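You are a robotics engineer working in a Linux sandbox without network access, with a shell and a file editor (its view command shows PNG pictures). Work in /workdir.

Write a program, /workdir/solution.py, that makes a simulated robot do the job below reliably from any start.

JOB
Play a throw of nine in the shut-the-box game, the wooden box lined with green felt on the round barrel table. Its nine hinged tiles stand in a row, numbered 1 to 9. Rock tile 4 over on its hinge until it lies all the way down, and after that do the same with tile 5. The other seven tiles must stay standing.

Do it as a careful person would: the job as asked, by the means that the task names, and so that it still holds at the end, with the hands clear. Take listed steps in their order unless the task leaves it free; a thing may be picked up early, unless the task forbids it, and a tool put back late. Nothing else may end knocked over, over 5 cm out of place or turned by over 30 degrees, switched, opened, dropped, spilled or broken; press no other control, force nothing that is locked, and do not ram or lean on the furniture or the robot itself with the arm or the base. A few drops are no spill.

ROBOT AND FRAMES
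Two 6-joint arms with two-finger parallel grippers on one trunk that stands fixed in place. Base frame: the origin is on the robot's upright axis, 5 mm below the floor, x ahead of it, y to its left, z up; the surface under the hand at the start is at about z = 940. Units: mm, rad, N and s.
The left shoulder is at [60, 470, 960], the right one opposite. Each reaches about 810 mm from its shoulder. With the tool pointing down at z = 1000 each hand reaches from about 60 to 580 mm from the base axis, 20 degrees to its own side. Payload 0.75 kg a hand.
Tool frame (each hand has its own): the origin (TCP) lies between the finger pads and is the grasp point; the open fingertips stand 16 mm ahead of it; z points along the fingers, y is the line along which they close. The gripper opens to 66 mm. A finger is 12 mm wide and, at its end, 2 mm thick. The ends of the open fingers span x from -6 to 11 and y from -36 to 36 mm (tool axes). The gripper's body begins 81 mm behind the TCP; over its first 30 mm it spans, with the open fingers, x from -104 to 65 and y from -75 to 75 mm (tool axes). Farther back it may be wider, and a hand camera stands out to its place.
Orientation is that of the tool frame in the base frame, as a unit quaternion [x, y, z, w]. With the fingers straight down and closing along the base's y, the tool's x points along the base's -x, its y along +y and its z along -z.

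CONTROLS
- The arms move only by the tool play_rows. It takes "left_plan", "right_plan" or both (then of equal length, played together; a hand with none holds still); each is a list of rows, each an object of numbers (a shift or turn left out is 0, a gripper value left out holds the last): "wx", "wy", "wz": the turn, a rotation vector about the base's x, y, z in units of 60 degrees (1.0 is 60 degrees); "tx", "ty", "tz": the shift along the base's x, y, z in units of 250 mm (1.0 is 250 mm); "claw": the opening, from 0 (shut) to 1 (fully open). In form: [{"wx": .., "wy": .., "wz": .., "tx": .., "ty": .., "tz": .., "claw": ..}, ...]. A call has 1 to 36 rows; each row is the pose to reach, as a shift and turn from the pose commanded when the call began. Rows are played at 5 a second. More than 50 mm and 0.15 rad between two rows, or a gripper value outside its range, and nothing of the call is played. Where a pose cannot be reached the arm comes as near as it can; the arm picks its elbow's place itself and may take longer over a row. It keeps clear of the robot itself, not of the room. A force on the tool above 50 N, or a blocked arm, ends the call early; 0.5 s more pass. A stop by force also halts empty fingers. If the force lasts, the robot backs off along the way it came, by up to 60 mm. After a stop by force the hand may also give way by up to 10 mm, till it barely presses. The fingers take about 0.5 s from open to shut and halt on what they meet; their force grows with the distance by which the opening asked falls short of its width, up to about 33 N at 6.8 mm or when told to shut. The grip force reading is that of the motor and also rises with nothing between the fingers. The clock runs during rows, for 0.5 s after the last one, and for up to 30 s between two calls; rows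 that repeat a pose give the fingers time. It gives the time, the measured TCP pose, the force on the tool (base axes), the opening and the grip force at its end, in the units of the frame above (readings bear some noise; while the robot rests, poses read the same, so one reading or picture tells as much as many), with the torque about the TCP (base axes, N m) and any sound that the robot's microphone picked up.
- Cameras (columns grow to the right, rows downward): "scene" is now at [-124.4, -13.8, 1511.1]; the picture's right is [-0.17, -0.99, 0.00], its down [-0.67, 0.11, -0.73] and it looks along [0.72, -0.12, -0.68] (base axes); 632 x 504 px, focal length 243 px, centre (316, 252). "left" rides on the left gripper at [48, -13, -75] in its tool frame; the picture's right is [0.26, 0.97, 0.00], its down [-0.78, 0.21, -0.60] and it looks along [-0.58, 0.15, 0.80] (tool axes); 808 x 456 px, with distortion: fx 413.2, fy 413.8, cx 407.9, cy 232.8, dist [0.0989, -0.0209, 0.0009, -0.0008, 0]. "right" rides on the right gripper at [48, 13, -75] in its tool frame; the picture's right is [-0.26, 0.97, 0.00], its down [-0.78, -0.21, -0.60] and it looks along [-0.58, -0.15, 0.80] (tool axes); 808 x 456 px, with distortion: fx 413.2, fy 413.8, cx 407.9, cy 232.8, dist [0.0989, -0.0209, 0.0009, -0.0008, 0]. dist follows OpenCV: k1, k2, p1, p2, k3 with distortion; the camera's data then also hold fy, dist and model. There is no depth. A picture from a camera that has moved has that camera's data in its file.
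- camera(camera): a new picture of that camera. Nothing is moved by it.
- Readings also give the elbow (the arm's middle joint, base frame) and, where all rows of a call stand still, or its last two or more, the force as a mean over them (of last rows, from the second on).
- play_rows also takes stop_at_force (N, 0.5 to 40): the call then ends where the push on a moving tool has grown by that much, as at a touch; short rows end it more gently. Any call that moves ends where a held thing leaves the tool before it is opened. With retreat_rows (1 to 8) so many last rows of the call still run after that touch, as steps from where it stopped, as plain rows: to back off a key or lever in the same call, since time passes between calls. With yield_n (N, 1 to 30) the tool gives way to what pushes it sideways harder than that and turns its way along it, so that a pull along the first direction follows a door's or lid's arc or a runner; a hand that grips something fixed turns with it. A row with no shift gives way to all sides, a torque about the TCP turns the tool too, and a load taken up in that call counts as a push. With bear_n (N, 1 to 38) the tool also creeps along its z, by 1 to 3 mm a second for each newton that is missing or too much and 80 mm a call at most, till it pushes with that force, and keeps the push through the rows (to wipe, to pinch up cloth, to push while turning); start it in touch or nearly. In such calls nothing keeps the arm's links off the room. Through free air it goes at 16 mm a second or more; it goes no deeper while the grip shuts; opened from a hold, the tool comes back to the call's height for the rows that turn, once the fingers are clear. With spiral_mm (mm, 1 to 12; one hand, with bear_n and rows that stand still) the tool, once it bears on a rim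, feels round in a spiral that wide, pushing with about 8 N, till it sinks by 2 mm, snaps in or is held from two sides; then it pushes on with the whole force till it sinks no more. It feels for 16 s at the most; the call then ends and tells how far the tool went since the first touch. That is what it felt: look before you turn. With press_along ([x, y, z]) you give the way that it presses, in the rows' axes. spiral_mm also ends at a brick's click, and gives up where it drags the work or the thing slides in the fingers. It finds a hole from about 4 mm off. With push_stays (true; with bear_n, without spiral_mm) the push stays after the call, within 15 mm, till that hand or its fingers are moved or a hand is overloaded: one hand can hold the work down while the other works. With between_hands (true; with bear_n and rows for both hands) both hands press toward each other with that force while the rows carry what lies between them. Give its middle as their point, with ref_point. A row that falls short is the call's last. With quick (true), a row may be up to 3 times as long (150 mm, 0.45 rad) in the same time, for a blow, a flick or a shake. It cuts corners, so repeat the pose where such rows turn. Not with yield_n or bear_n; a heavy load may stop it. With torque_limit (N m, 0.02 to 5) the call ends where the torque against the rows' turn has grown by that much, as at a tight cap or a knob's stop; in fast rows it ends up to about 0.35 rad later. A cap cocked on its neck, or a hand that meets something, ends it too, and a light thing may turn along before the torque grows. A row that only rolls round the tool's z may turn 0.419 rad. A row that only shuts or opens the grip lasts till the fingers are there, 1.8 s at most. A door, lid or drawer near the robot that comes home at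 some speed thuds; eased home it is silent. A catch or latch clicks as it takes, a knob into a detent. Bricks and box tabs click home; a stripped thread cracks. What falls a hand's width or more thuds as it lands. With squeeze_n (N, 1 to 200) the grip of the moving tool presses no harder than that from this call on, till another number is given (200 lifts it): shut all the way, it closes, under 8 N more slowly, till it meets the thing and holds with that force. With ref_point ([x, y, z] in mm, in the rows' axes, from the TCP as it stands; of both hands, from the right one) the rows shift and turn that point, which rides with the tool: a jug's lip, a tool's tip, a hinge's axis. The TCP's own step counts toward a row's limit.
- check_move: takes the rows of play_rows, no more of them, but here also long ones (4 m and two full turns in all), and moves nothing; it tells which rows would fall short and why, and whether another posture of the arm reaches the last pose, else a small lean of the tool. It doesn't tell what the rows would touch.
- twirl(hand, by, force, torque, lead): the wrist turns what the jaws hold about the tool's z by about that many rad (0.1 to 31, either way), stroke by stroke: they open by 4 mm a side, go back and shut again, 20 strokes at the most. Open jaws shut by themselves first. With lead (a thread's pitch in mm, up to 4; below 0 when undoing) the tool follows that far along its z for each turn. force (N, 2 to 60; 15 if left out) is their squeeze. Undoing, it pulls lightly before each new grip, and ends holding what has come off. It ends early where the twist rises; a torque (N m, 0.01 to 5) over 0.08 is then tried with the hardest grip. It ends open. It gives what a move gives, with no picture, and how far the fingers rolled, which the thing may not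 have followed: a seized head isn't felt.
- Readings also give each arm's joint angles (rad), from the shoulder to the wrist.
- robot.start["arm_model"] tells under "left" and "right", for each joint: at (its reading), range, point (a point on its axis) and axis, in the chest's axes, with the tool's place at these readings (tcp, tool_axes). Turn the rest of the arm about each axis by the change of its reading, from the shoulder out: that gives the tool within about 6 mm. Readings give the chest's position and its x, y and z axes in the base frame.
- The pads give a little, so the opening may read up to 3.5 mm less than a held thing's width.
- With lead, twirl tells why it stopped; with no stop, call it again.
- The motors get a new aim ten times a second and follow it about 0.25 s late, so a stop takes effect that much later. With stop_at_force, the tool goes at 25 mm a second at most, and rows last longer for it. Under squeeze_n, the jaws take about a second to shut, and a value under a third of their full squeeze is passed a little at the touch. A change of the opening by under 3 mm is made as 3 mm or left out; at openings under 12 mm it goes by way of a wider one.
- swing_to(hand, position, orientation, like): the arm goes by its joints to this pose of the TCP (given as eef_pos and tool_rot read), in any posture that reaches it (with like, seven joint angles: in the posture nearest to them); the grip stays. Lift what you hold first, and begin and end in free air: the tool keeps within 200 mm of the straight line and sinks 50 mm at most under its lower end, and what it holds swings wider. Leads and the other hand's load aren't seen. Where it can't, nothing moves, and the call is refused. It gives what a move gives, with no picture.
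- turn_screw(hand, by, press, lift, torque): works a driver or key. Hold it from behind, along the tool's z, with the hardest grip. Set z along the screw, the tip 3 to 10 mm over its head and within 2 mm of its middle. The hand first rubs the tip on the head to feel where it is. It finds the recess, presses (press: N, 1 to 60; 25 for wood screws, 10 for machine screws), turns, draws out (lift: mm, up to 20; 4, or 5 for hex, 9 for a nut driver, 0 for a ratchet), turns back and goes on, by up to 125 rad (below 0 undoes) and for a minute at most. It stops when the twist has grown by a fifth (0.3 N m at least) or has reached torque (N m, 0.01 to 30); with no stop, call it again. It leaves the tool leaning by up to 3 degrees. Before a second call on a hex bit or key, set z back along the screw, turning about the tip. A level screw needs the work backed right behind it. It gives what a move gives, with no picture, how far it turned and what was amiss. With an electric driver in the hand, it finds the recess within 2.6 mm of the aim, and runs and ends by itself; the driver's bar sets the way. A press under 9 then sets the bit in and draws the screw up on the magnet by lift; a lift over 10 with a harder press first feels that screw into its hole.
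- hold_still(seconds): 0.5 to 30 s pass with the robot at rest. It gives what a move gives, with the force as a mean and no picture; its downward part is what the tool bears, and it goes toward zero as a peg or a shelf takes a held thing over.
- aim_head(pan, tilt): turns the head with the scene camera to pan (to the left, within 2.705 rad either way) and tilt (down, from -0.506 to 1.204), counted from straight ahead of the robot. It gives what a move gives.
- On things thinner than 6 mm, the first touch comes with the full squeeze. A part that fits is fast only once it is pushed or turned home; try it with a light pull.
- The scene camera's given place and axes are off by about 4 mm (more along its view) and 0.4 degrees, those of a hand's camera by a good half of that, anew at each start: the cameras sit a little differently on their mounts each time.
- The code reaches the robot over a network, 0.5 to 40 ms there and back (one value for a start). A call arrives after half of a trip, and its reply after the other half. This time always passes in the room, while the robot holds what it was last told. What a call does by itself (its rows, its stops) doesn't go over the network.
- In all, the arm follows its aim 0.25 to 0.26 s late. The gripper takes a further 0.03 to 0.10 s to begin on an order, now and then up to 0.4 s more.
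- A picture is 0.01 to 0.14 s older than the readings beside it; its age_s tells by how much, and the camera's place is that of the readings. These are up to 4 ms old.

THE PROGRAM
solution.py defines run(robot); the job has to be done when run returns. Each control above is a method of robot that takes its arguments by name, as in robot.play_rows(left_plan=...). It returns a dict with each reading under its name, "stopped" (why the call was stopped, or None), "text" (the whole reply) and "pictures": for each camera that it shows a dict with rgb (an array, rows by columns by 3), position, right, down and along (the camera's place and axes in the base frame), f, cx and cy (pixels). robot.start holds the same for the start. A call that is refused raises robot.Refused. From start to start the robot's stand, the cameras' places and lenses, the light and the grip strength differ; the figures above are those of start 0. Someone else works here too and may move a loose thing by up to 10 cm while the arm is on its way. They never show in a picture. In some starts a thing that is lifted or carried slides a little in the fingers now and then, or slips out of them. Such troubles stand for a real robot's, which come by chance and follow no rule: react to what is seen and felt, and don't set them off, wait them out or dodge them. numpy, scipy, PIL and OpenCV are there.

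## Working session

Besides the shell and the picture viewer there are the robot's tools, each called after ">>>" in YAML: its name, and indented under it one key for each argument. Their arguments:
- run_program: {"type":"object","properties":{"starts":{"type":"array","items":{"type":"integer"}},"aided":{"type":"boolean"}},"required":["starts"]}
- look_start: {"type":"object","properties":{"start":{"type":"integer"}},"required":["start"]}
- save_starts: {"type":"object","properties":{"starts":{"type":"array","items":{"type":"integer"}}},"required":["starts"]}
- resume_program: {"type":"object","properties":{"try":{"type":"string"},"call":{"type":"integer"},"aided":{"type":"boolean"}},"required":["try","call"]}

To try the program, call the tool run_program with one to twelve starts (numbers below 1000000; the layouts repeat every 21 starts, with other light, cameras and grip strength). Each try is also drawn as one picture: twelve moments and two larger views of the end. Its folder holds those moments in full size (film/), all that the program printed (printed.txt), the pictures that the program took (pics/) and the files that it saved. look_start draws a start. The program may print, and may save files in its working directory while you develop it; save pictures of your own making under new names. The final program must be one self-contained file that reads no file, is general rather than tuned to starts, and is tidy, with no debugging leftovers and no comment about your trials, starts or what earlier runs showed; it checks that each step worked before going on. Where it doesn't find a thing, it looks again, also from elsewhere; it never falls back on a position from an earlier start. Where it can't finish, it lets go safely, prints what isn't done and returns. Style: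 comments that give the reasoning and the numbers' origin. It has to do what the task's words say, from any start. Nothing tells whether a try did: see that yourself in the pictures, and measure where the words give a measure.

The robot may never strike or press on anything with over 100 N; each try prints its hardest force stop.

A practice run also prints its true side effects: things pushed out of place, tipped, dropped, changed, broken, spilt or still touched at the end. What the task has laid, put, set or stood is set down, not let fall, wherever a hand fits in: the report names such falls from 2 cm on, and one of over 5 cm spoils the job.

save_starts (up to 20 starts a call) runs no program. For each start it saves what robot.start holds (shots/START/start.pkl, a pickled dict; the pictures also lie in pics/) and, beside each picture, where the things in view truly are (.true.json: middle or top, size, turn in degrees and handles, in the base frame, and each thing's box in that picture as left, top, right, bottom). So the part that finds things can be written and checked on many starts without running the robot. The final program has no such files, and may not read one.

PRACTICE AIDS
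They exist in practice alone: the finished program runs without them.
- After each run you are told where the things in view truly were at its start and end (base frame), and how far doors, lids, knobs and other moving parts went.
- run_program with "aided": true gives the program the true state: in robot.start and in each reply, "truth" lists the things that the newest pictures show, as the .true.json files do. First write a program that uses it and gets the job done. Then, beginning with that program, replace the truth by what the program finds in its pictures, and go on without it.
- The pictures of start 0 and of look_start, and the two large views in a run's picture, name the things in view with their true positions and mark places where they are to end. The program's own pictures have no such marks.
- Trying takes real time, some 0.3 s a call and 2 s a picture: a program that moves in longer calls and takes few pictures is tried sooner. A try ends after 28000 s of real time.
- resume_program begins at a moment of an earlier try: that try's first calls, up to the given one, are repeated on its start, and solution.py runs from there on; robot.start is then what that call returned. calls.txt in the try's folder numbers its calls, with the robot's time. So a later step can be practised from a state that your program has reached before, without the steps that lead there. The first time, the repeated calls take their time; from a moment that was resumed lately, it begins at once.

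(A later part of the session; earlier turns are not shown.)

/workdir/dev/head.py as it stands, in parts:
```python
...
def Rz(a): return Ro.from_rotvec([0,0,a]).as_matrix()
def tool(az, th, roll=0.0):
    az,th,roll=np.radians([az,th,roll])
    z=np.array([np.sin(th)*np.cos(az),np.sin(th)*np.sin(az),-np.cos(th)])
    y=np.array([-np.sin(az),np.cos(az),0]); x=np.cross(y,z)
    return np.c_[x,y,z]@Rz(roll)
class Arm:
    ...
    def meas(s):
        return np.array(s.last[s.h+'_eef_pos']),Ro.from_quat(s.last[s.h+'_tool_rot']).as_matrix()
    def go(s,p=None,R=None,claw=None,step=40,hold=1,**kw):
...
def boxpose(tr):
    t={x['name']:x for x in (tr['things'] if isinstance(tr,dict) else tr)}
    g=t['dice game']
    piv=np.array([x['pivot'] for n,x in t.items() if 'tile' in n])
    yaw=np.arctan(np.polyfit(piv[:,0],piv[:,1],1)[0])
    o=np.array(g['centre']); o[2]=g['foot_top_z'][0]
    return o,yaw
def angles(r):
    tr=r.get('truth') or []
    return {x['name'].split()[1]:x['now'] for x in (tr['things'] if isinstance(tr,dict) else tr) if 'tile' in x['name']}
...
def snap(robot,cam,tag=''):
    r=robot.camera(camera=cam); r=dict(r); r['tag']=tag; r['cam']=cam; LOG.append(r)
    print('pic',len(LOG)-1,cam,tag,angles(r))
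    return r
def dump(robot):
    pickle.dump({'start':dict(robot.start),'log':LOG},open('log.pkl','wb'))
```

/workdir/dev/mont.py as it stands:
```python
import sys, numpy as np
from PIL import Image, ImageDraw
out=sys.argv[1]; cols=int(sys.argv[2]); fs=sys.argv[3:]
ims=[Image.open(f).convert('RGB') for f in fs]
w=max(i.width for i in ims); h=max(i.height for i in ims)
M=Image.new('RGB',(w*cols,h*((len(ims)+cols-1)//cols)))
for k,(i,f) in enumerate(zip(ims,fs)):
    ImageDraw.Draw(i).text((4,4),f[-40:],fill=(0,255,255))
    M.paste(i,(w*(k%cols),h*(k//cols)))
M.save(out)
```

View /tmp/m.png

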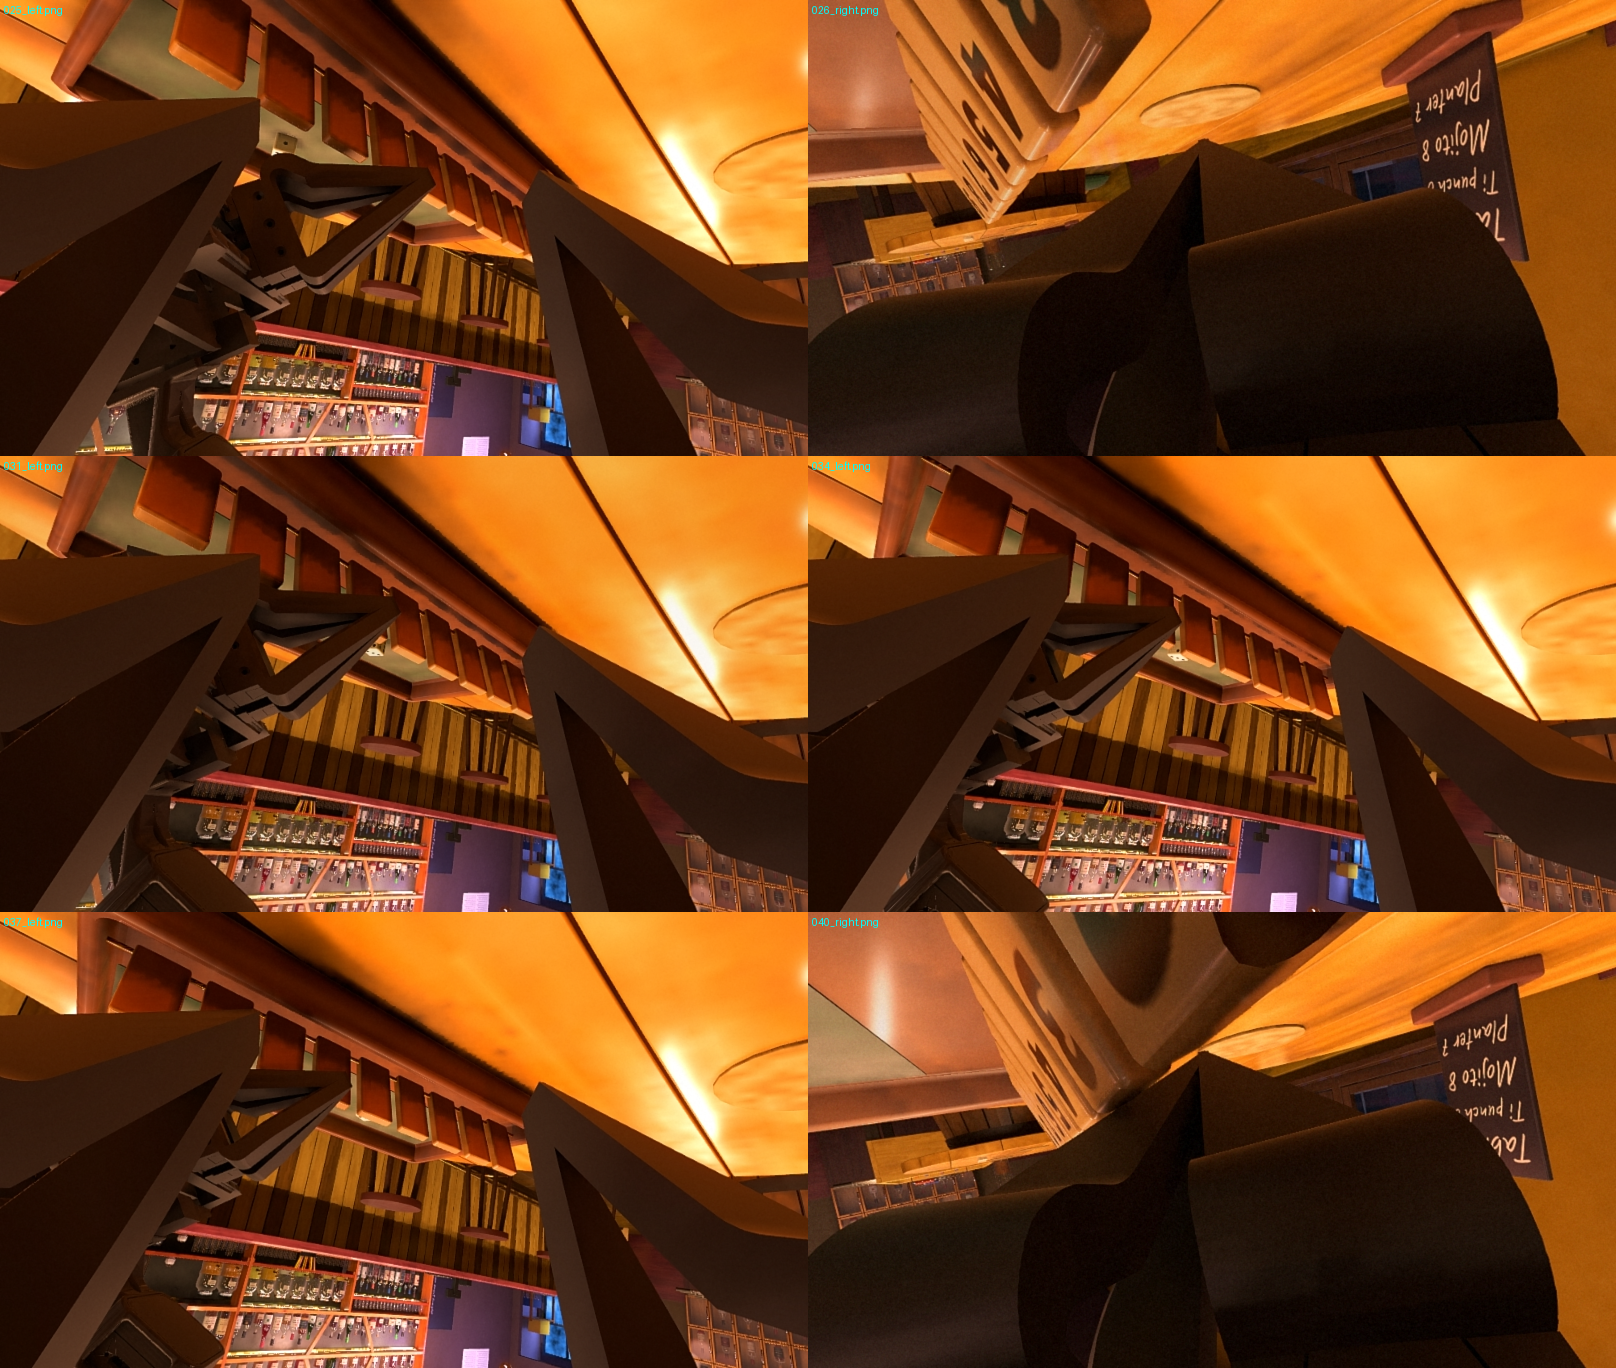

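```bash
cd /workdir; cat > dev/e4.py <<'E'
def run(robot):
    o,yaw=boxpose(robot.start['truth']); B=Rz(yaw); print(o,np.degrees(yaw))
    r=Arm(robot,'right'); l=Arm(robot,'left')
    W=lambda *p:o+B@np.array(p,float)
    def tip(a,p,R,**k):
        x=a.go(W(*p)-16*R[:,2],R,**k); mp,mR=a.meas()
        print('   tip',B.T@(mp+16*mR[:,2]-o),{k:v for k,v in angles(x).items() if abs(v)>0.05},[t['centre'] for t in x['truth'] if t['name']=='dice game']); return x
    tip(r,(-50,-40,125),tool(60,38)); snap(robot,'right')
    R=tool(-58,62)
    tip(l,(-80,190,120),tool(-58,45)); snap(robot,'left')
    tip(l,(-60,160,75),R); snap(robot,'left')
    tip(l,(-45,130,65),R); snap(robot,'left')
    tip(l,(-37,115,65),R,claw=0,hold=4); snap(robot,'left');snap(robot,'right')
    for y in (100,90,80,70,60,50,40):
        tip(l,(-30,y,65),R)
        if y in (90,70,50): snap(robot,'left');snap(robot,'right')
    robot.hold_still(seconds=1)
    snap(robot,'right')
    dump(robot)
E
cat dev/head.py dev/e4.py > solution.py
```

```text
(no output)
```

>>> run_program:
  starts: [1]
  aided: true

```text
start 1: the program ran to its end; ended at 18 s after 26 calls; force stops 0; side effects: dice box four is still touched; dice box four was not taken as far as it goes; dice box five was not taken as far as it goes; picture: runs/005_start1/film.png
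truly, at the start (base frame, mm): number four tile middle [577.0, -9.0, 981.0], turned to -0.0 degrees (shut 0.0, open 105.0); number five tile middle [611.0, -7.0, 981.0], turned to -0.0 degrees (shut 0.0, open 105.0); cork coaster middle [410.0, 237.0, 940.0], turned -178.0 degrees; number one tile middle [475.0, -13.0, 981.0], turned to -0.0 degrees (shut 0.0, open 105.0); number two tile middle [509.0, -12.0, 981.0], turned to -0.0 degrees (shut 0.0, open 105.0); number three tile middle [543.0, -10.0, 981.0], turned to -0.0 degrees (shut 0.0, open 105.0); die middle [576.0, -126.0, 955.0], turned -153.0 degrees; dice game middle [614.0, -75.0, 954.0], turned 2.0 degrees; number six tile middle [645.0, -6.0, 981.0], turned to -0.0 degrees (shut 0.0, open 105.0)
truly, at the end (base frame, mm): number four tile middle [582.0, -38.0, 981.0], turned to 0.9 degrees (shut 0.0, open 105.0); number five tile middle [615.0, -33.0, 981.0], turned to -0.0 degrees (shut 0.0, open 105.0); number three tile middle [548.0, -41.0, 981.0], turned to -0.0 degrees (shut 0.0, open 105.0); number two tile middle [514.0, -45.0, 981.0], turned to -0.0 degrees (shut 0.0, open 105.0); number six tile middle [649.0, -30.0, 981.0], turned to -0.0 degrees (shut 0.0, open 105.0); number one tile middle [480.0, -49.0, 981.0], turned to -0.0 degrees (shut 0.0, open 105.0); number seven tile middle [683.0, -26.0, 981.0], turned to -0.0 degrees (shut 0.0, open 105.0); dice game middle [623.0, -100.0, 954.0], turned 7.0 degrees; die middle [589.0, -154.0, 955.0], turned -149.0 degrees; number eight tile middle [717.0, -22.0, 981.0], turned to -0.0 degrees (shut 0.0, open 105.0); die middle [676.0, -124.0, 955.0], turned -108.0 degrees; number nine tile middle [750.0, -18.0, 981.0], turned to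 -0.0 degrees (shut 0.0, open 105.0); cork coaster middle [774.0, 173.0, 940.0], turned -178.0 degrees; cork coaster middle [410.0, 237.0, 940.0], turned -178.0 degrees; table menu middle [648.0, 297.0, 1017.0], turned -148.0 degrees
truly, parts that move: number four tile turns from 0 (shut) to 105 (open) degrees: -0 at the start, -0 to 0.9 on the way, 0.9 at the end; number five tile turns from 0 (shut) to 105 (open) degrees: -0 at the start, -0 to -0 on the way, -0 at the end; number one tile turns from 0 (shut) to 105 (open) degrees: -0 at the start, -0 to -0 on the way, -0 at the end; number two tile turns from 0 (shut) to 105 (open) degrees: -0 at the start, -0 to -0 on the way, -0 at the end; number three tile turns from 0 (shut) to 105 (open) degrees: -0 at the start, -0 to -0 on the way, -0 at the end; number six tile turns from 0 (shut) to 105 (open) degrees: -0 at the start, -0 to -0 on the way, -0 at the end; number seven tile turns from 0 (shut) to 105 (open) degrees: -0 at the start, -0 to -0 on the way, -0 at the end; number eight tile turns from 0 (shut) to 105 (open) degrees: -0 at the start, -0 to -0 on the way, -0 at the end
 572.    35.5 1011.5] err [-1.   5.  -4.4] rot [ 0.1  1.1 -0.5] F [-18.7, 12.3, -1.4] stop None q [0.586, 0.581, 0.0, 1.244, 0.96, 0.478, -1.11] []
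   tip [-31.  105.   60.4] {} [[614.0, -75.0, 954.0]]
left cmd [ 572.5   25.5 1011.5] err [-2.8  4.2 -5.2] rot [ 0.1  1.2 -0.7] F [-18.2, 12.7, -0.9] stop None q [0.604, 0.602, 0.0, 1.208, 0.92, 0.478, -1.063] []
   tip [-32.9  94.2  59.6] {} [[614.0, -75.0, 954.0]]
pic 6 left  {'four': -0.0, 'five': -0.0, 'three': -0.0, 'two': -0.0, 'six': -0.0, 'one': -0.0, 'seven': -0.0, 'eight': -0.0, 'nine': -0.0}
pic 7 right  {'four': -0.0, 'five': -0.0, 'three': -0.0, 'two': -0.0, 'six': -0.0, 'one': -0.0, 'seven': -0.0, 'eight': -0.0, 'nine': -0.0}
left cmd [ 572.9   15.5 1011.5] err [-2.1  5.  -4.8] rot [ 0.1  1.2 -0.7] F [-19.0, 12.9, -1.0] stop None q [0.618, 0.627, 0.0, 1.166, 0.88, 0.48, -1.012] []
   tip [-32.2  85.   60. ] {} [[614.0, -75.0, 954.0]]
left cmd [ 573.4    5.5 1011.5] err [ 0.2  6.  -4.2] rot [ 0.2  1.  -0.5] F [-21.4, 15.9, -0.7] stop None q [0.63, 0.653, 0.0, 1.117, 0.829, 0.48, -0.953] []
   tip [-29.7  75.9  60.6] {'four': 0.3} [[615.0, -76.0, 954.0]]
pic 8 left  {'four': 0.3, 'five': -0.0, 'three': -0.0, 'two': -0.0, 'six': -0.0, 'one': -0.0, 'seven': -0.0, 'eight': -0.0, 'nine': -0.0}
pic 9 right  {'four': 0.3, 'five': -0.0, 'three': -0.0, 'two': -0.0, 'six': -0.0, 'one': -0.0, 'seven': -0.0, 'eight': -0.0, 'nine': -0.0}
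left cmd [ 573.8   -4.4 1011.5] err [ 1.5  7.2 -3. ] rot [ 0.   0.9 -0.3] F [-21.1, 16.9, -0.6] stop None q [0.642, 0.677, 0.0, 1.072, 0.787, 0.482, -0.902] []
   tip [-28.4  67.1  61.9] {'four': 0.8} [[617.0, -84.0, 954.0]]
left cmd [ 574.3  -14.4 1011.5] err [ 1.8  8.3 -3. ] rot [ 0.1  0.8 -0.3] F [-22.2, 18.7, -1.3] stop None q [0.654, 0.702, 0.0, 1.025, 0.744, 0.485, -0.852] []
   tip [-28.   58.2  61.9] {'four': 0.8} [[620.0, -91.0, 954.0]]
pic 10 left  {'four': 0.8, 'five': -0.0, 'three': -0.0, 'two': -0.0, 'six': -0.0, 'one': -0.0, 'seven': -0.0, 'eight': -0.0, 'nine': -0.0}
pic 11 right  {'four': 0.8, 'five': -0.0, 'three': -0.0, 'two': -0.0, 'six': -0.0, 'one': -0.0, 'seven': -0.0, 'eight': -0.0, 'nine': -0.0}
left cmd [ 574.7  -24.4 1011.5] err [ 1.9  8.3 -2.7] rot [ 0.   0.9 -0.3] F [-22.4, 18.9, -1.4] stop None q [0.668, 0.731, 0.0, 0.97, 0.698, 0.497, -0.798] []
   tip [-27.9  48.2  62.2] {'four': 0.9} [[623.0, -100.0, 954.0]]
pic 12 right  {'four': 0.9, 'five': -0.0, 'three': -0.0, 'two': -0.0, 'six': -0.0, 'one': -0.0, 'seven': -0.0, 'eight': -0.0, 'nine': -0.0}
```

```bash
cd /workdir/runs/005_start1; cut -c1-220 printed.txt | head -20; cd pics; ls *.png; python3 /workdir/dev/mont.py /tmp/m.png 2 $(ls *right.png *left.png | sort | tail -11 | head -8)
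```

```text
[614. -75. 939.] 2.598194147349843
right cmd [ 560.9 -125.8 1076.6] err [-4.4 -5.  -3.7] rot [-0.   1.8  0.4] F [-21.1, -10.8, -7.7] stop None q [0.485, 0.522, 0.0, 0.911, 0.38, 1.18, -0.609] []
   tip [-55.1 -44.8 121.1] {} [[614.0, -75.0, 954.0]]
pic 0 right  {'four': -0.0, 'five': -0.0, 'three': -0.0, 'two': -0.0, 'one': -0.0, 'six': -0.0, 'seven': -0.0, 'eight': -0.0, 'nine': -0.0}
left cmd [ 519.5  120.8 1070.3] err [-4.4  2.6 -2.6] rot [ 0.2  1.5 -0.7] F [-17.4, 8.9, -4.8] stop None q [0.531, 0.307, 0.0, 1.318, 0.464, 0.873, -0.668] []
   tip [-84.7 192.8 117.2] {} [[614.0, -75.0, 954.0]]
pic 1 left  {'four': -0.0, 'five': -0.0, 'three': -0.0, 'two': -0.0, 'one': -0.0, 'six': -0.0, 'seven': -0.0, 'eight': -0.0, 'nine': -0.0}
left cmd [ 539.3   94.1 1021.5] err [-2.1  0.9  5.3] rot [-0.4  0.5 -1.3] F [3.6, -1.4, 6.1] stop None q [0.522, 0.368, 0.0, 1.536, 1.157, 0.497, -1.358] []
   tip [-62.4 160.8  80.3] {} [[614.0, -75.0, 954.0]]
pic 2 left  {'four': -0.0, 'five': -0.0, 'three': -0.0, 'two': -0.0, 'one': -0.0, 'six': -0.0, 'seven': -0.0, 'eight': -0.0, 'nine': -0.0}
left cmd [ 555.7   64.8 1011.5] err [-5.1  5.2 -3.9] rot [-0.1  1.  -1. ] F [-15.4, 11.8, -1.4] stop None q [0.555, 0.469, 0.0, 1.433, 1.117, 0.471, -1.297] []
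   tip [-50.2 135.3  61. ] {} [[614.0, -75.0, 954.0]]
pic 3 left  {'four': -0.0, 'five': -0.0, 'three': -0.0, 'two': -0.0, 'one': -0.0, 'six': -0.0, 'seven': -0.0, 'eight': -0.0, 'nine': -0.0}
left cmd [ 564.3   50.2 1011.5] err [-3.   5.  -3.9] rot [-0.1  0.7 -1. ] F [-18.0, 11.8, -0.8] stop None q [0.569, 0.524, 0.0, 1.342, 1.056, 0.471, -1.227] []
   tip [-40.1 120.   61. ] {} [[614.0, -75.0, 954.0]]
pic 4 left  {'four': -0.0, 'five': -0.0, 'three': -0.0, 'two': -0.0, 'six': -0.0, 'one': -0.0, 'seven': -0.0, 'eight': -0.0, 'nine': -0.0}
pic 5 right  {'four': -0.0, 'five': -0.0, 'three': -0.0, 'two': -0.0, 'six': -0.0, 'one': -0.0, 'seven': -0.0, 'eight': -0.0, 'nine': -0.0}
left cmd [ 572.    35.5 1011.5] err [-1.   5.  -4.4] rot [ 0.1  1.1 -0.5] F [-18.7, 12.3, -1.4] stop None q [0.586, 0.581, 0.0, 1.244, 0.96, 0.478, -1.11] []
   tip [-31.  105.   60.4] {} [[614.0, -75.0, 954.0]]
left cmd [ 572.5   25.5 1011.5] err [-2.8  4.2 -5.2] rot [ 0.1  1.2 -0.7] F [-18.2, 12.7, -0.9] stop None q [0.604, 0.602, 0.0, 1.208, 0.92, 0.478, -1.063] []
000_left.png
000_right.png
000_scene.png
002_right.png
005_left.png
007_left.png
009_left.png
011_left.png
012_right.png
016_left.png
017_right.png
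020_left.png
021_right.png
024_left.png
025_right.png
029_right.png
```

View /tmp/m.png

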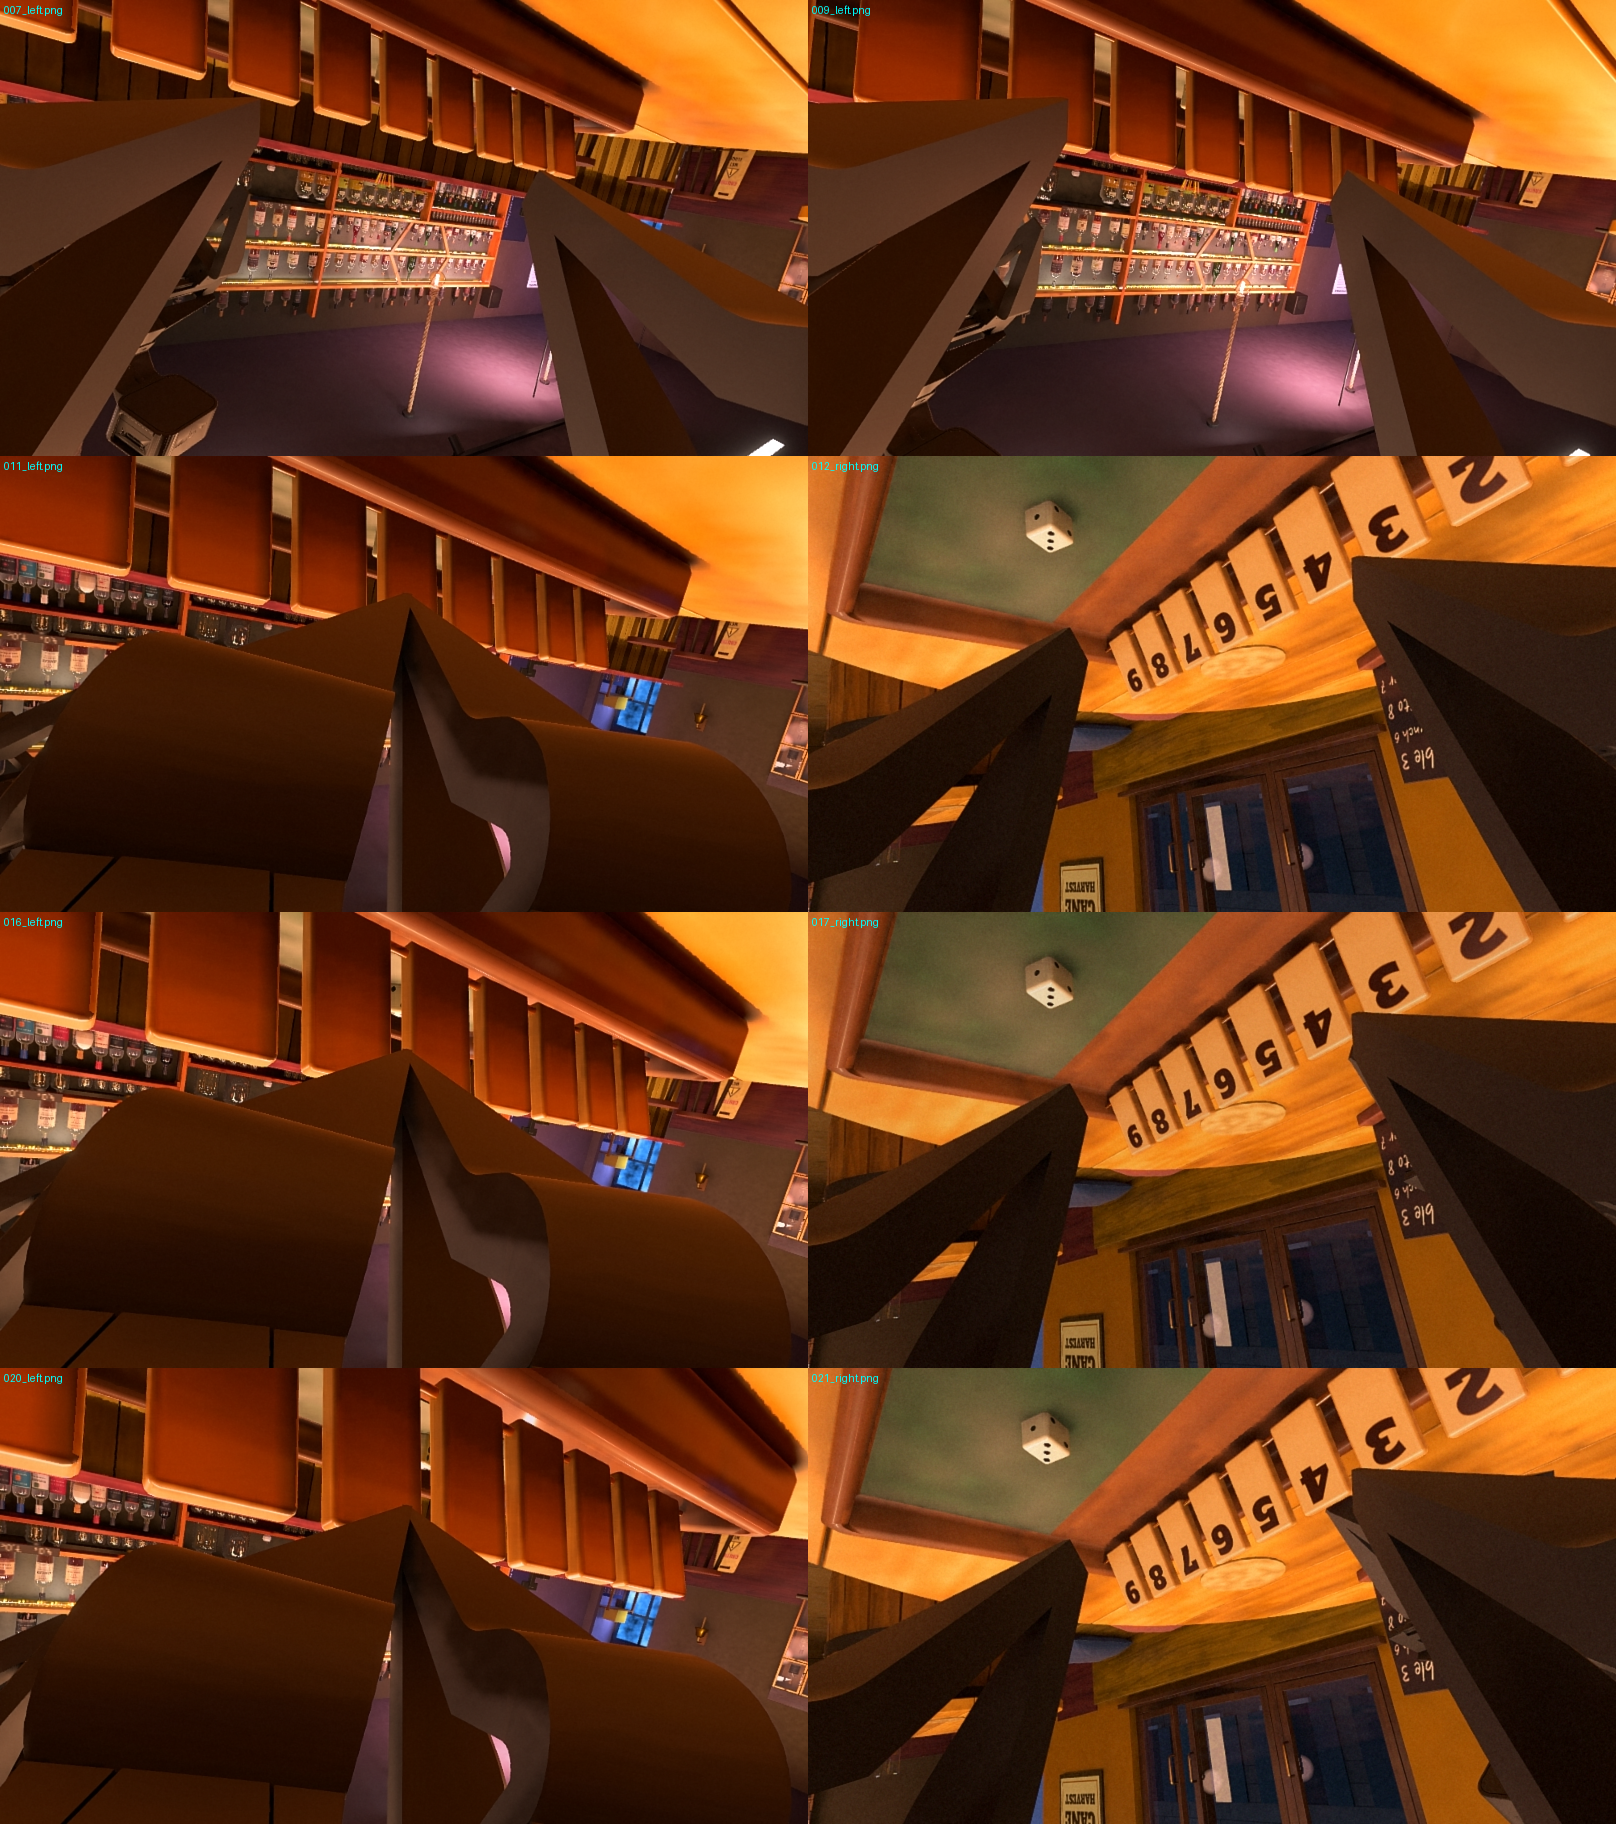

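```bash
cd /workdir; cat > dev/e5.py <<'E'
def run(robot):
    o,yaw=boxpose(robot.start['truth']); B=Rz(yaw); print(o,np.degrees(yaw))
    r=Arm(robot,'right'); l=Arm(robot,'left')
    W=lambda *p:o+B@np.array(p,float)
    def tip(a,p,R,**k):
        x=a.go(W(*p)-16*R[:,2],R,**k); mp,mR=a.meas()
        print('   tip',B.T@(mp+16*mR[:,2]-o),x[a.h+'_grip_width'],{k:v for k,v in angles(x).items() if abs(v)>0.05},[(t['centre'],t['yaw']) for t in x['truth'] if t['name']=='dice game'],x['right_wrist_force'],x.get('sound')); return x
    R=tool(np.degrees(yaw),30)
    tip(r,(-40,-95,100),R); snap(robot,'right')
    tip(r,(-10,-95,50),R); snap(robot,'right')
    tip(r,(-10,-95,50),R,claw=0.5,hold=3)
    tip(r,(-5,-95,12),R,step=10); snap(robot,'right')
    tip(r,(-5,-95,12),R,claw=0,hold=4); snap(robot,'right');snap(robot,'scene')
    R=tool(-58,62)
    tip(l,(-80,190,120),tool(-58,45))
    tip(l,(-60,160,75),R,claw=0)
    tip(l,(-45,130,65),R)
    for y in (100,90,85,80,75,70,65,60,55,50,45,40):
        tip(l,(-36,y,63),R)
        if y in (90,70,55,40): snap(robot,'left');snap(robot,'right')
    robot.hold_still(seconds=1)
    dump(robot)
E
cat dev/head.py dev/e5.py > solution.py
```

```text
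(no output)
```

>>> run_program:
  starts: [1]
  aided: true

```text
start 1: the program ran to its end; ended at 27 s after 34 calls; force stops 0; side effects: dice box is still touched; dice box three is still touched; dice box four is still touched; dice box four was not taken as far as it goes; dice box five was not taken as far as it goes; picture: runs/006_start1/film.png
truly, at the start (base frame, mm): number four tile middle [577.0, -9.0, 981.0], turned to -0.0 degrees (shut 0.0, open 105.0); number five tile middle [611.0, -7.0, 981.0], turned to -0.0 degrees (shut 0.0, open 105.0); cork coaster middle [410.0, 237.0, 940.0], turned -178.0 degrees; number one tile middle [475.0, -13.0, 981.0], turned to -0.0 degrees (shut 0.0, open 105.0); number two tile middle [509.0, -12.0, 981.0], turned to -0.0 degrees (shut 0.0, open 105.0); number three tile middle [543.0, -10.0, 981.0], turned to -0.0 degrees (shut 0.0, open 105.0); die middle [576.0, -126.0, 955.0], turned -153.0 degrees; dice game middle [614.0, -75.0, 954.0], turned 2.0 degrees; number six tile middle [645.0, -6.0, 981.0], turned to -0.0 degrees (shut 0.0, open 105.0)
truly, at the end (base frame, mm): number four tile middle [579.0, -15.0, 981.0], turned to 36.4 degrees (shut 0.0, open 105.0); number five tile middle [613.0, -1.0, 981.0], turned to -0.0 degrees (shut 0.0, open 105.0); number three tile middle [545.0, -4.0, 981.0], turned to 0.2 degrees (shut 0.0, open 105.0); die middle [578.0, -120.0, 955.0], turned -152.0 degrees; number two tile middle [511.0, -5.0, 981.0], turned to -0.0 degrees (shut 0.0, open 105.0); number six tile middle [647.0, 1.0, 981.0], turned to -0.0 degrees (shut 0.0, open 105.0); die middle [667.0, -96.0, 955.0], turned -113.0 degrees; dice game middle [616.0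, -68.0, 954.0], turned 2.0 degrees; number one tile middle [477.0, -6.0, 981.0], turned to -0.0 degrees (shut 0.0, open 105.0); number seven tile middle [681.0, 2.0, 981.0], turned to -0.0 degrees (shut 0.0, open 105.0); number eight tile middle [715.0, 4.0, 981.0], turned to -0.0 degrees (shut 0.0, open 105.0); number nine tile middle [749.0, 5.0, 981.0], turned to -0.0 degrees (shut 0.0, open 105.0); cork coaster middle [774.0, 173.0, 940.0], turned -178.0 degrees; cork coaster middle [410.0, 237.0, 940.0], turned -178.0 degrees; table menu middle [648.0, 297.0, 1017.0], turned -148.0 degrees
truly, parts that move: number four tile turns from 0 (shut) to 105 (open) degrees: -0 at the start, -0 to 36.4 on the way, 36.4 at the end; number five tile turns from 0 (shut) to 105 (open) degrees: -0 at the start, -0 to -0 on the way, -0 at the end; number one tile turns from 0 (shut) to 105 (open) degrees: -0 at the start, -0 to -0 on the way, -0 at the end; number two tile turns from 0 (shut) to 105 (open) degrees: -0 at the start, -0 to -0 on the way, -0 at the end; number three tile turns from 0 (shut) to 105 (open) degrees: -0 at the start, -0 to 0.2 on the way, 0.2 at the end; number six tile turns from 0 (shut) to 105 (open) degrees: -0 at the start, -0 to -0 on the way, -0 at the end; number seven tile turns from 0 (shut) to 105 (open) degrees: -0 at the start, -0 to -0 on the way, -0 at the end; number eight tile turns from 0 (shut) to 105 (open) degrees: -0 at the start, -0 to -0 on the way, -0 at the end
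.8  80.6  56.4] 0.0 {'four': 6.2} [([616.0, -67.0, 954.0], 2.0)] [-11.0, -8.6, 0.6] None
pic 7 left  {'four': 6.2, 'five': -0.0, 'three': -0.0, 'two': -0.0, 'six': -0.0, 'one': -0.0, 'seven': -0.0, 'eight': -0.0, 'nine': -0.0}
pic 8 right  {'four': 6.2, 'five': -0.0, 'three': -0.0, 'two': -0.0, 'six': -0.0, 'one': -0.0, 'seven': -0.0, 'eight': -0.0, 'nine': -0.0}
left cmd [ 567.6    0.3 1009.5] err [ 2.7 11.4 -5. ] rot [ 0.5  1.  -0.4] F [-19.0, 17.7, -1.2] stop None q [0.634, 0.644, 0.0, 1.14, 0.84, 0.468, -0.969] []
   tip [-33.   76.3  57.8] 0.0 {'four': 12.3} [([616.0, -67.0, 954.0], 2.0)] [-10.8, -8.2, 0.5] None
left cmd [ 567.8   -4.7 1009.5] err [ 2.5 11.2 -5.5] rot [ 0.3  1.1 -0.5] F [-18.1, 17.7, -0.7] stop None q [0.641, 0.656, 0.0, 1.119, 0.82, 0.468, -0.942] []
   tip [-33.3  71.1  57.3] 0.0 {'four': 19.4} [([616.0, -67.0, 954.0], 2.0)] [-12.0, -8.3, 0.2] None
left cmd [ 568.1   -9.7 1009.5] err [ 4.6 13.1 -5. ] rot [ 0.3  0.9 -0.2] F [-18.6, 18.5, 0.2] stop None q [0.646, 0.67, 0.0, 1.093, 0.796, 0.469, -0.915] []
   tip [-30.9  67.9  57.8] 0.0 {'four': 24.4} [([616.0, -67.0, 954.0], 2.0)] [-11.8, -9.2, 0.7] None
pic 9 left  {'four': 24.4, 'five': -0.0, 'three': 0.0, 'two': -0.0, 'six': -0.0, 'one': -0.0, 'seven': -0.0, 'eight': -0.0, 'nine': -0.0}
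pic 10 right  {'four': 24.4, 'five': -0.0, 'three': 0.0, 'two': -0.0, 'six': -0.0, 'one': -0.0, 'seven': -0.0, 'eight': -0.0, 'nine': -0.0}
left cmd [ 568.3  -14.7 1009.5] err [ 7.8 15.3 -3.7] rot [0.3 0.7 0. ] F [-19.8, 19.8, -1.8] stop None q [0.648, 0.684, 0.0, 1.066, 0.77, 0.469, -0.887] []
   tip [-27.6  65.   59.1] 0.0 {'four': 27.6} [([616.0, -67.0, 954.0], 2.0)] [-12.6, -8.2, 0.2] None
left cmd [ 568.5  -19.7 1009.5] err [ 9.6 18.  -2.7] rot [0.3 0.5 0.4] F [-19.8, 20.9, -0.6] stop None q [0.651, 0.695, 0.0, 1.045, 0.749, 0.469, -0.864] []
   tip [-25.6  62.6  60.2] 0.0 {'four': 29.9, 'three': 0.1} [([616.0, -67.0, 954.0], 2.0)] [-11.7, -8.0, 0.8] None
left cmd [ 568.7  -24.7 1009.5] err [ 8.8 17.  -0.3] rot [0.  0.3 0.4] F [-20.6, 20.8, 0.1] stop None q [0.66, 0.705, 0.0, 1.019, 0.726, 0.471, -0.834] []
   tip [-26.4  56.6  62.6] 0.0 {'four': 36.3, 'three': 0.1} [([616.0, -68.0, 954.0], 2.0)] [-11.7, -8.7, 0.6] None
pic 11 left  {'four': 36.3, 'five': -0.0, 'three': 0.1, 'two': -0.0, 'six': -0.0, 'one': -0.0, 'seven': -0.0, 'eight': -0.0, 'nine': -0.0}
pic 12 right  {'four': 36.3, 'five': -0.0, 'three': 0.1, 'two': -0.0, 'six': -0.0, 'one': -0.0, 'seven': -0.0, 'eight': -0.0, 'nine': -0.0}
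```

```bash
cd /workdir/runs/006_start1; grep -v ^pic printed.txt | cut -c1-200; cd pics; ls *.png; python3 /workdir/dev/mont.py /tmp/m.png 2 $(ls *right.png *left.png | sort | grep -v ^000 | sed -n '1,4p;7,8p;11,12p')
```

```text
[614. -75. 939.] 2.598194147349843
right cmd [ 570.4 -172.1 1052.9] err [-4.3 -0.8 -5.1] rot [0.4 0.8 0.4] F [-19.6, -13.3, -7.1] stop None q [0.618, 0.532, 0.0, 0.925, -0.272, 1.251, 0.595] []
   tip [-44.5 -95.5  94.8] 66.0 {} [([614.0, -75.0, 954.0], 2.0)] [-19.6, -13.3, -7.1] None
right cmd [ 600.3 -170.7 1002.9] err [-3.  -2.6 -2.6] rot [0.1 0.7 0.5] F [-21.1, -13.4, -5.7] stop None q [0.585, 0.642, 0.0, 0.895, -0.271, 1.166, 0.583] []
   tip [-13.3 -97.3  47.4] 66.0 {} [([614.0, -75.0, 954.0], 2.0)] [-21.1, -13.4, -5.7] None
right cmd [ 600.3 -170.7 1002.9] err [-3.  -2.6 -2.7] rot [0.1 0.7 0.5] F [-17.0, -10.8, -3.7] stop None q [0.585, 0.642, 0.0, 0.895, -0.271, 1.166, 0.583] []
   tip [-13.3 -97.3  47.3] 33.0 {} [([614.0, -75.0, 954.0], 2.0)] [-17.0, -10.8, -3.7] None
right cmd [ 605.3 -170.5  964.9] err [-1.9 -0.9  2.6] rot [ 0.6 -0.1  0.6] F [5.0, 3.7, 6.0] stop None q [0.581, 0.661, 0.0, 0.977, -0.283, 1.054, 0.611] []
   tip [ -6.9 -95.6  14.7] 33.0 {} [([614.0, -75.0, 954.0], 2.0)] [5.0, 3.7, 6.0] None
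right cmd [ 605.3 -170.5  964.9] err [-0.6 -3.5  2.4] rot [ 0.4 -0.1  0.6] F [-10.4, -7.5, -0.8] stop None q [0.576, 0.661, 0.0, 0.977, -0.284, 1.054, 0.607] []
   tip [ -5.7 -98.3  14.5] 9.8 {} [([616.0, -67.0, 954.0], 2.0)] [-10.4, -7.5, -0.8] None
left cmd [ 519.5  120.8 1070.3] err [-4.3  2.4 -2. ] rot [ 0.1  1.4 -0.9] F [-16.7, 9.2, -5.0] stop None q [0.531, 0.307, 0.0, 1.319, 0.468, 0.871, -0.675] []
   tip [-84.6 192.6 117.8] 66.0 {} [([616.0, -67.0, 954.0], 2.0)] [-10.6, -8.0, 1.0] None
left cmd [ 539.3   94.1 1021.5] err [-2.7  1.5  5.5] rot [-0.4  0.4 -1.5] F [2.9, -2.3, 6.5] stop None q [0.52, 0.367, 0.0, 1.539, 1.166, 0.501, -1.37] []
   tip [-63.  161.4  80.5] 0.0 {} [([616.0, -67.0, 954.0], 2.0)] [-11.5, -7.9, -0.1] None
left cmd [ 555.7   64.8 1011.5] err [-2.6  5.5 -2.1] rot [-0.1  1.  -1. ] F [-16.8, 11.5, -0.2] stop None q [0.552, 0.475, 0.0, 1.419, 1.105, 0.482, -1.286] []
   tip [-47.7 135.5  62.8] 0.0 {} [([616.0, -67.0, 954.0], 2.0)] [-11.0, -6.9, 0.3] None
left cmd [ 566.    35.2 1009.5] err [-2.4  3.9 -3.1] rot [ 0.1  1.2 -1.2] F [-17.0, 12.8, 0.1] stop None q [0.593, 0.565, 0.0, 1.272, 0.981, 0.475, -1.134] []
   tip [-38.6 103.8  59.7] 0.0 {} [([616.0, -67.0, 954.0], 2.0)] [-10.3, -7.3, 1.5] None
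left cmd [ 566.5   25.3 1009.5] err [-2.4  3.6 -4.4] rot [ 0.1  1.2 -1.2] F [-17.0, 11.9, 1.0] stop None q [0.609, 0.59, 0.0, 1.234, 0.946, 0.471, -1.091] []
   tip [-38.6  93.6  58.4] 0.0 {} [([616.0, -67.0, 954.0], 2.0)] [-11.6, -8.4, 1.2] None
left cmd [ 566.7   20.3 1009.5] err [-2.2  4.5 -4.9] rot [ 0.1  1.1 -1.3] F [-18.2, 13.6, 0.0] stop None q [0.614, 0.599, 0.0, 1.218, 0.929, 0.469, -1.07] []
   tip [-38.4  89.5  57.9] 0.0 {} [([616.0, -67.0, 954.0], 2.0)] [-11.0, -8.0, -0.5] None
left cmd [ 566.9   15.3 1009.5] err [-1.3  5.8 -5.2] rot [ 0.2  1.2 -1.1] F [-17.7, 13.9, -0.4] stop None q [0.621, 0.611, 0.0, 1.197, 0.908, 0.469, -1.045] []
   tip [-37.4  85.8  57.6] 0.0 {} [([616.0, -67.0, 954.0], 2.0)] [-11.7, -8.5, -0.7] None
left cmd [ 567.2   10.3 1009.5] err [ 0.8  9.9 -7.4] rot [ 0.4  1.3 -0.7] F [-17.9, 16.5, -0.6] stop None q [0.621, 0.621, 0.0, 1.185, 0.887, 0.468, -1.023] []
   tip [-35.   84.8  55.3] 0.0 {'four': 0.1} [([616.0, -67.0, 954.0], 2.0)] [-11.7, -8.3, 0.6] None
left cmd [ 567.4    5.3 1009.5] err [ 2.  10.7 -6.3] rot [ 0.5  1.1 -0.6] F [-19.4, 16.8, -1.6] stop None q [0.628, 0.634, 0.0, 1.161, 0.86, 0.468, -0.993] []
   tip [-33.8  80.6  56.4] 0.0 {'four': 6.2} [([616.0, -67.0, 954.0], 2.0)] [-11.0, -8.6, 0.6] None
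left cmd [ 567.6    0.3 1009.5] err [ 2.7 11.4 -5. ] rot [ 0.5  1.  -0.4] F [-19.0, 17.7, -1.2] stop None q [0.634, 0.644, 0.0, 1.14, 0.84, 0.468, -0.969] []
   tip [-33.   76.3  57.8] 0.0 {'four': 12.3} [([616.0, -67.0, 954.0], 2.0)] [-10.8, -8.2, 0.5] None
left cmd [ 567.8   -4.7 1009.5] err [ 2.5 11.2 -5.5] rot [ 0.3  1.1 -0.5] F [-18.1, 17.7, -0.7] stop None q [0.641, 0.656, 0.0, 1.119, 0.82, 0.468, -0.942] []
   tip [-33.3  71.1  57.3] 0.0 {'four': 19.4} [([616.0, -67.0, 954.0], 2.0)] [-12.0, -8.3, 0.2] None
left cmd [ 568.1   -9.7 1009.5] err [ 4.6 13.1 -5. ] rot [ 0.3  0.9 -0.2] F [-18.6, 18.5, 0.2] stop None q [0.646, 0.67, 0.0, 1.093, 0.796, 0.469, -0.915] []
   tip [-30.9  67.9  57.8] 0.0 {'four': 24.4} [([616.0, -67.0, 954.0], 2.0)] [-11.8, -9.2, 0.7] None
left cmd [ 568.3  -14.7 1009.5] err [ 7.8 15.3 -3.7] rot [0.3 0.7 0. ] F [-19.8, 19.8, -1.8] stop None q [0.648, 0.684, 0.0, 1.066, 0.77, 0.469, -0.887] []
   tip [-27.6  65.   59.1] 0.0 {'four': 27.6} [([616.0, -67.0, 954.0], 2.0)] [-12.6, -8.2, 0.2] None
left cmd [ 568.5  -19.7 1009.5] err [ 9.6 18.  -2.7] rot [0.3 0.5 0.4] F [-19.8, 20.9, -0.6] stop None q [0.651, 0.695, 0.0, 1.045, 0.749, 0.469, -0.864] []
   tip [-25.6  62.6  60.2] 0.0 {'four': 29.9, 'three': 0.1} [([616.0, -67.0, 954.0], 2.0)] [-11.7, -8.0, 0.8] None
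left cmd [ 568.7  -24.7 1009.5] err [ 8.8 17.  -0.3] rot [0.  0.3 0.4] F [-20.6, 20.8, 0.1] stop None q [0.66, 0.705, 0.0, 1.019, 0.726, 0.471, -0.834] []
   tip [-26.4  56.6  62.6] 0.0 {'four': 36.3, 'three': 0.1} [([616.0, -68.0, 954.0], 2.0)] [-11.7, -8.7, 0.6] None
000_left.png
000_right.png
000_scene.png
002_right.png
004_right.png
008_right.png
010_right.png
011_scene.png
018_left.png
019_right.png
025_left.png
026_right.png
030_left.png
031_right.png
036_left.png
037_right.png
```

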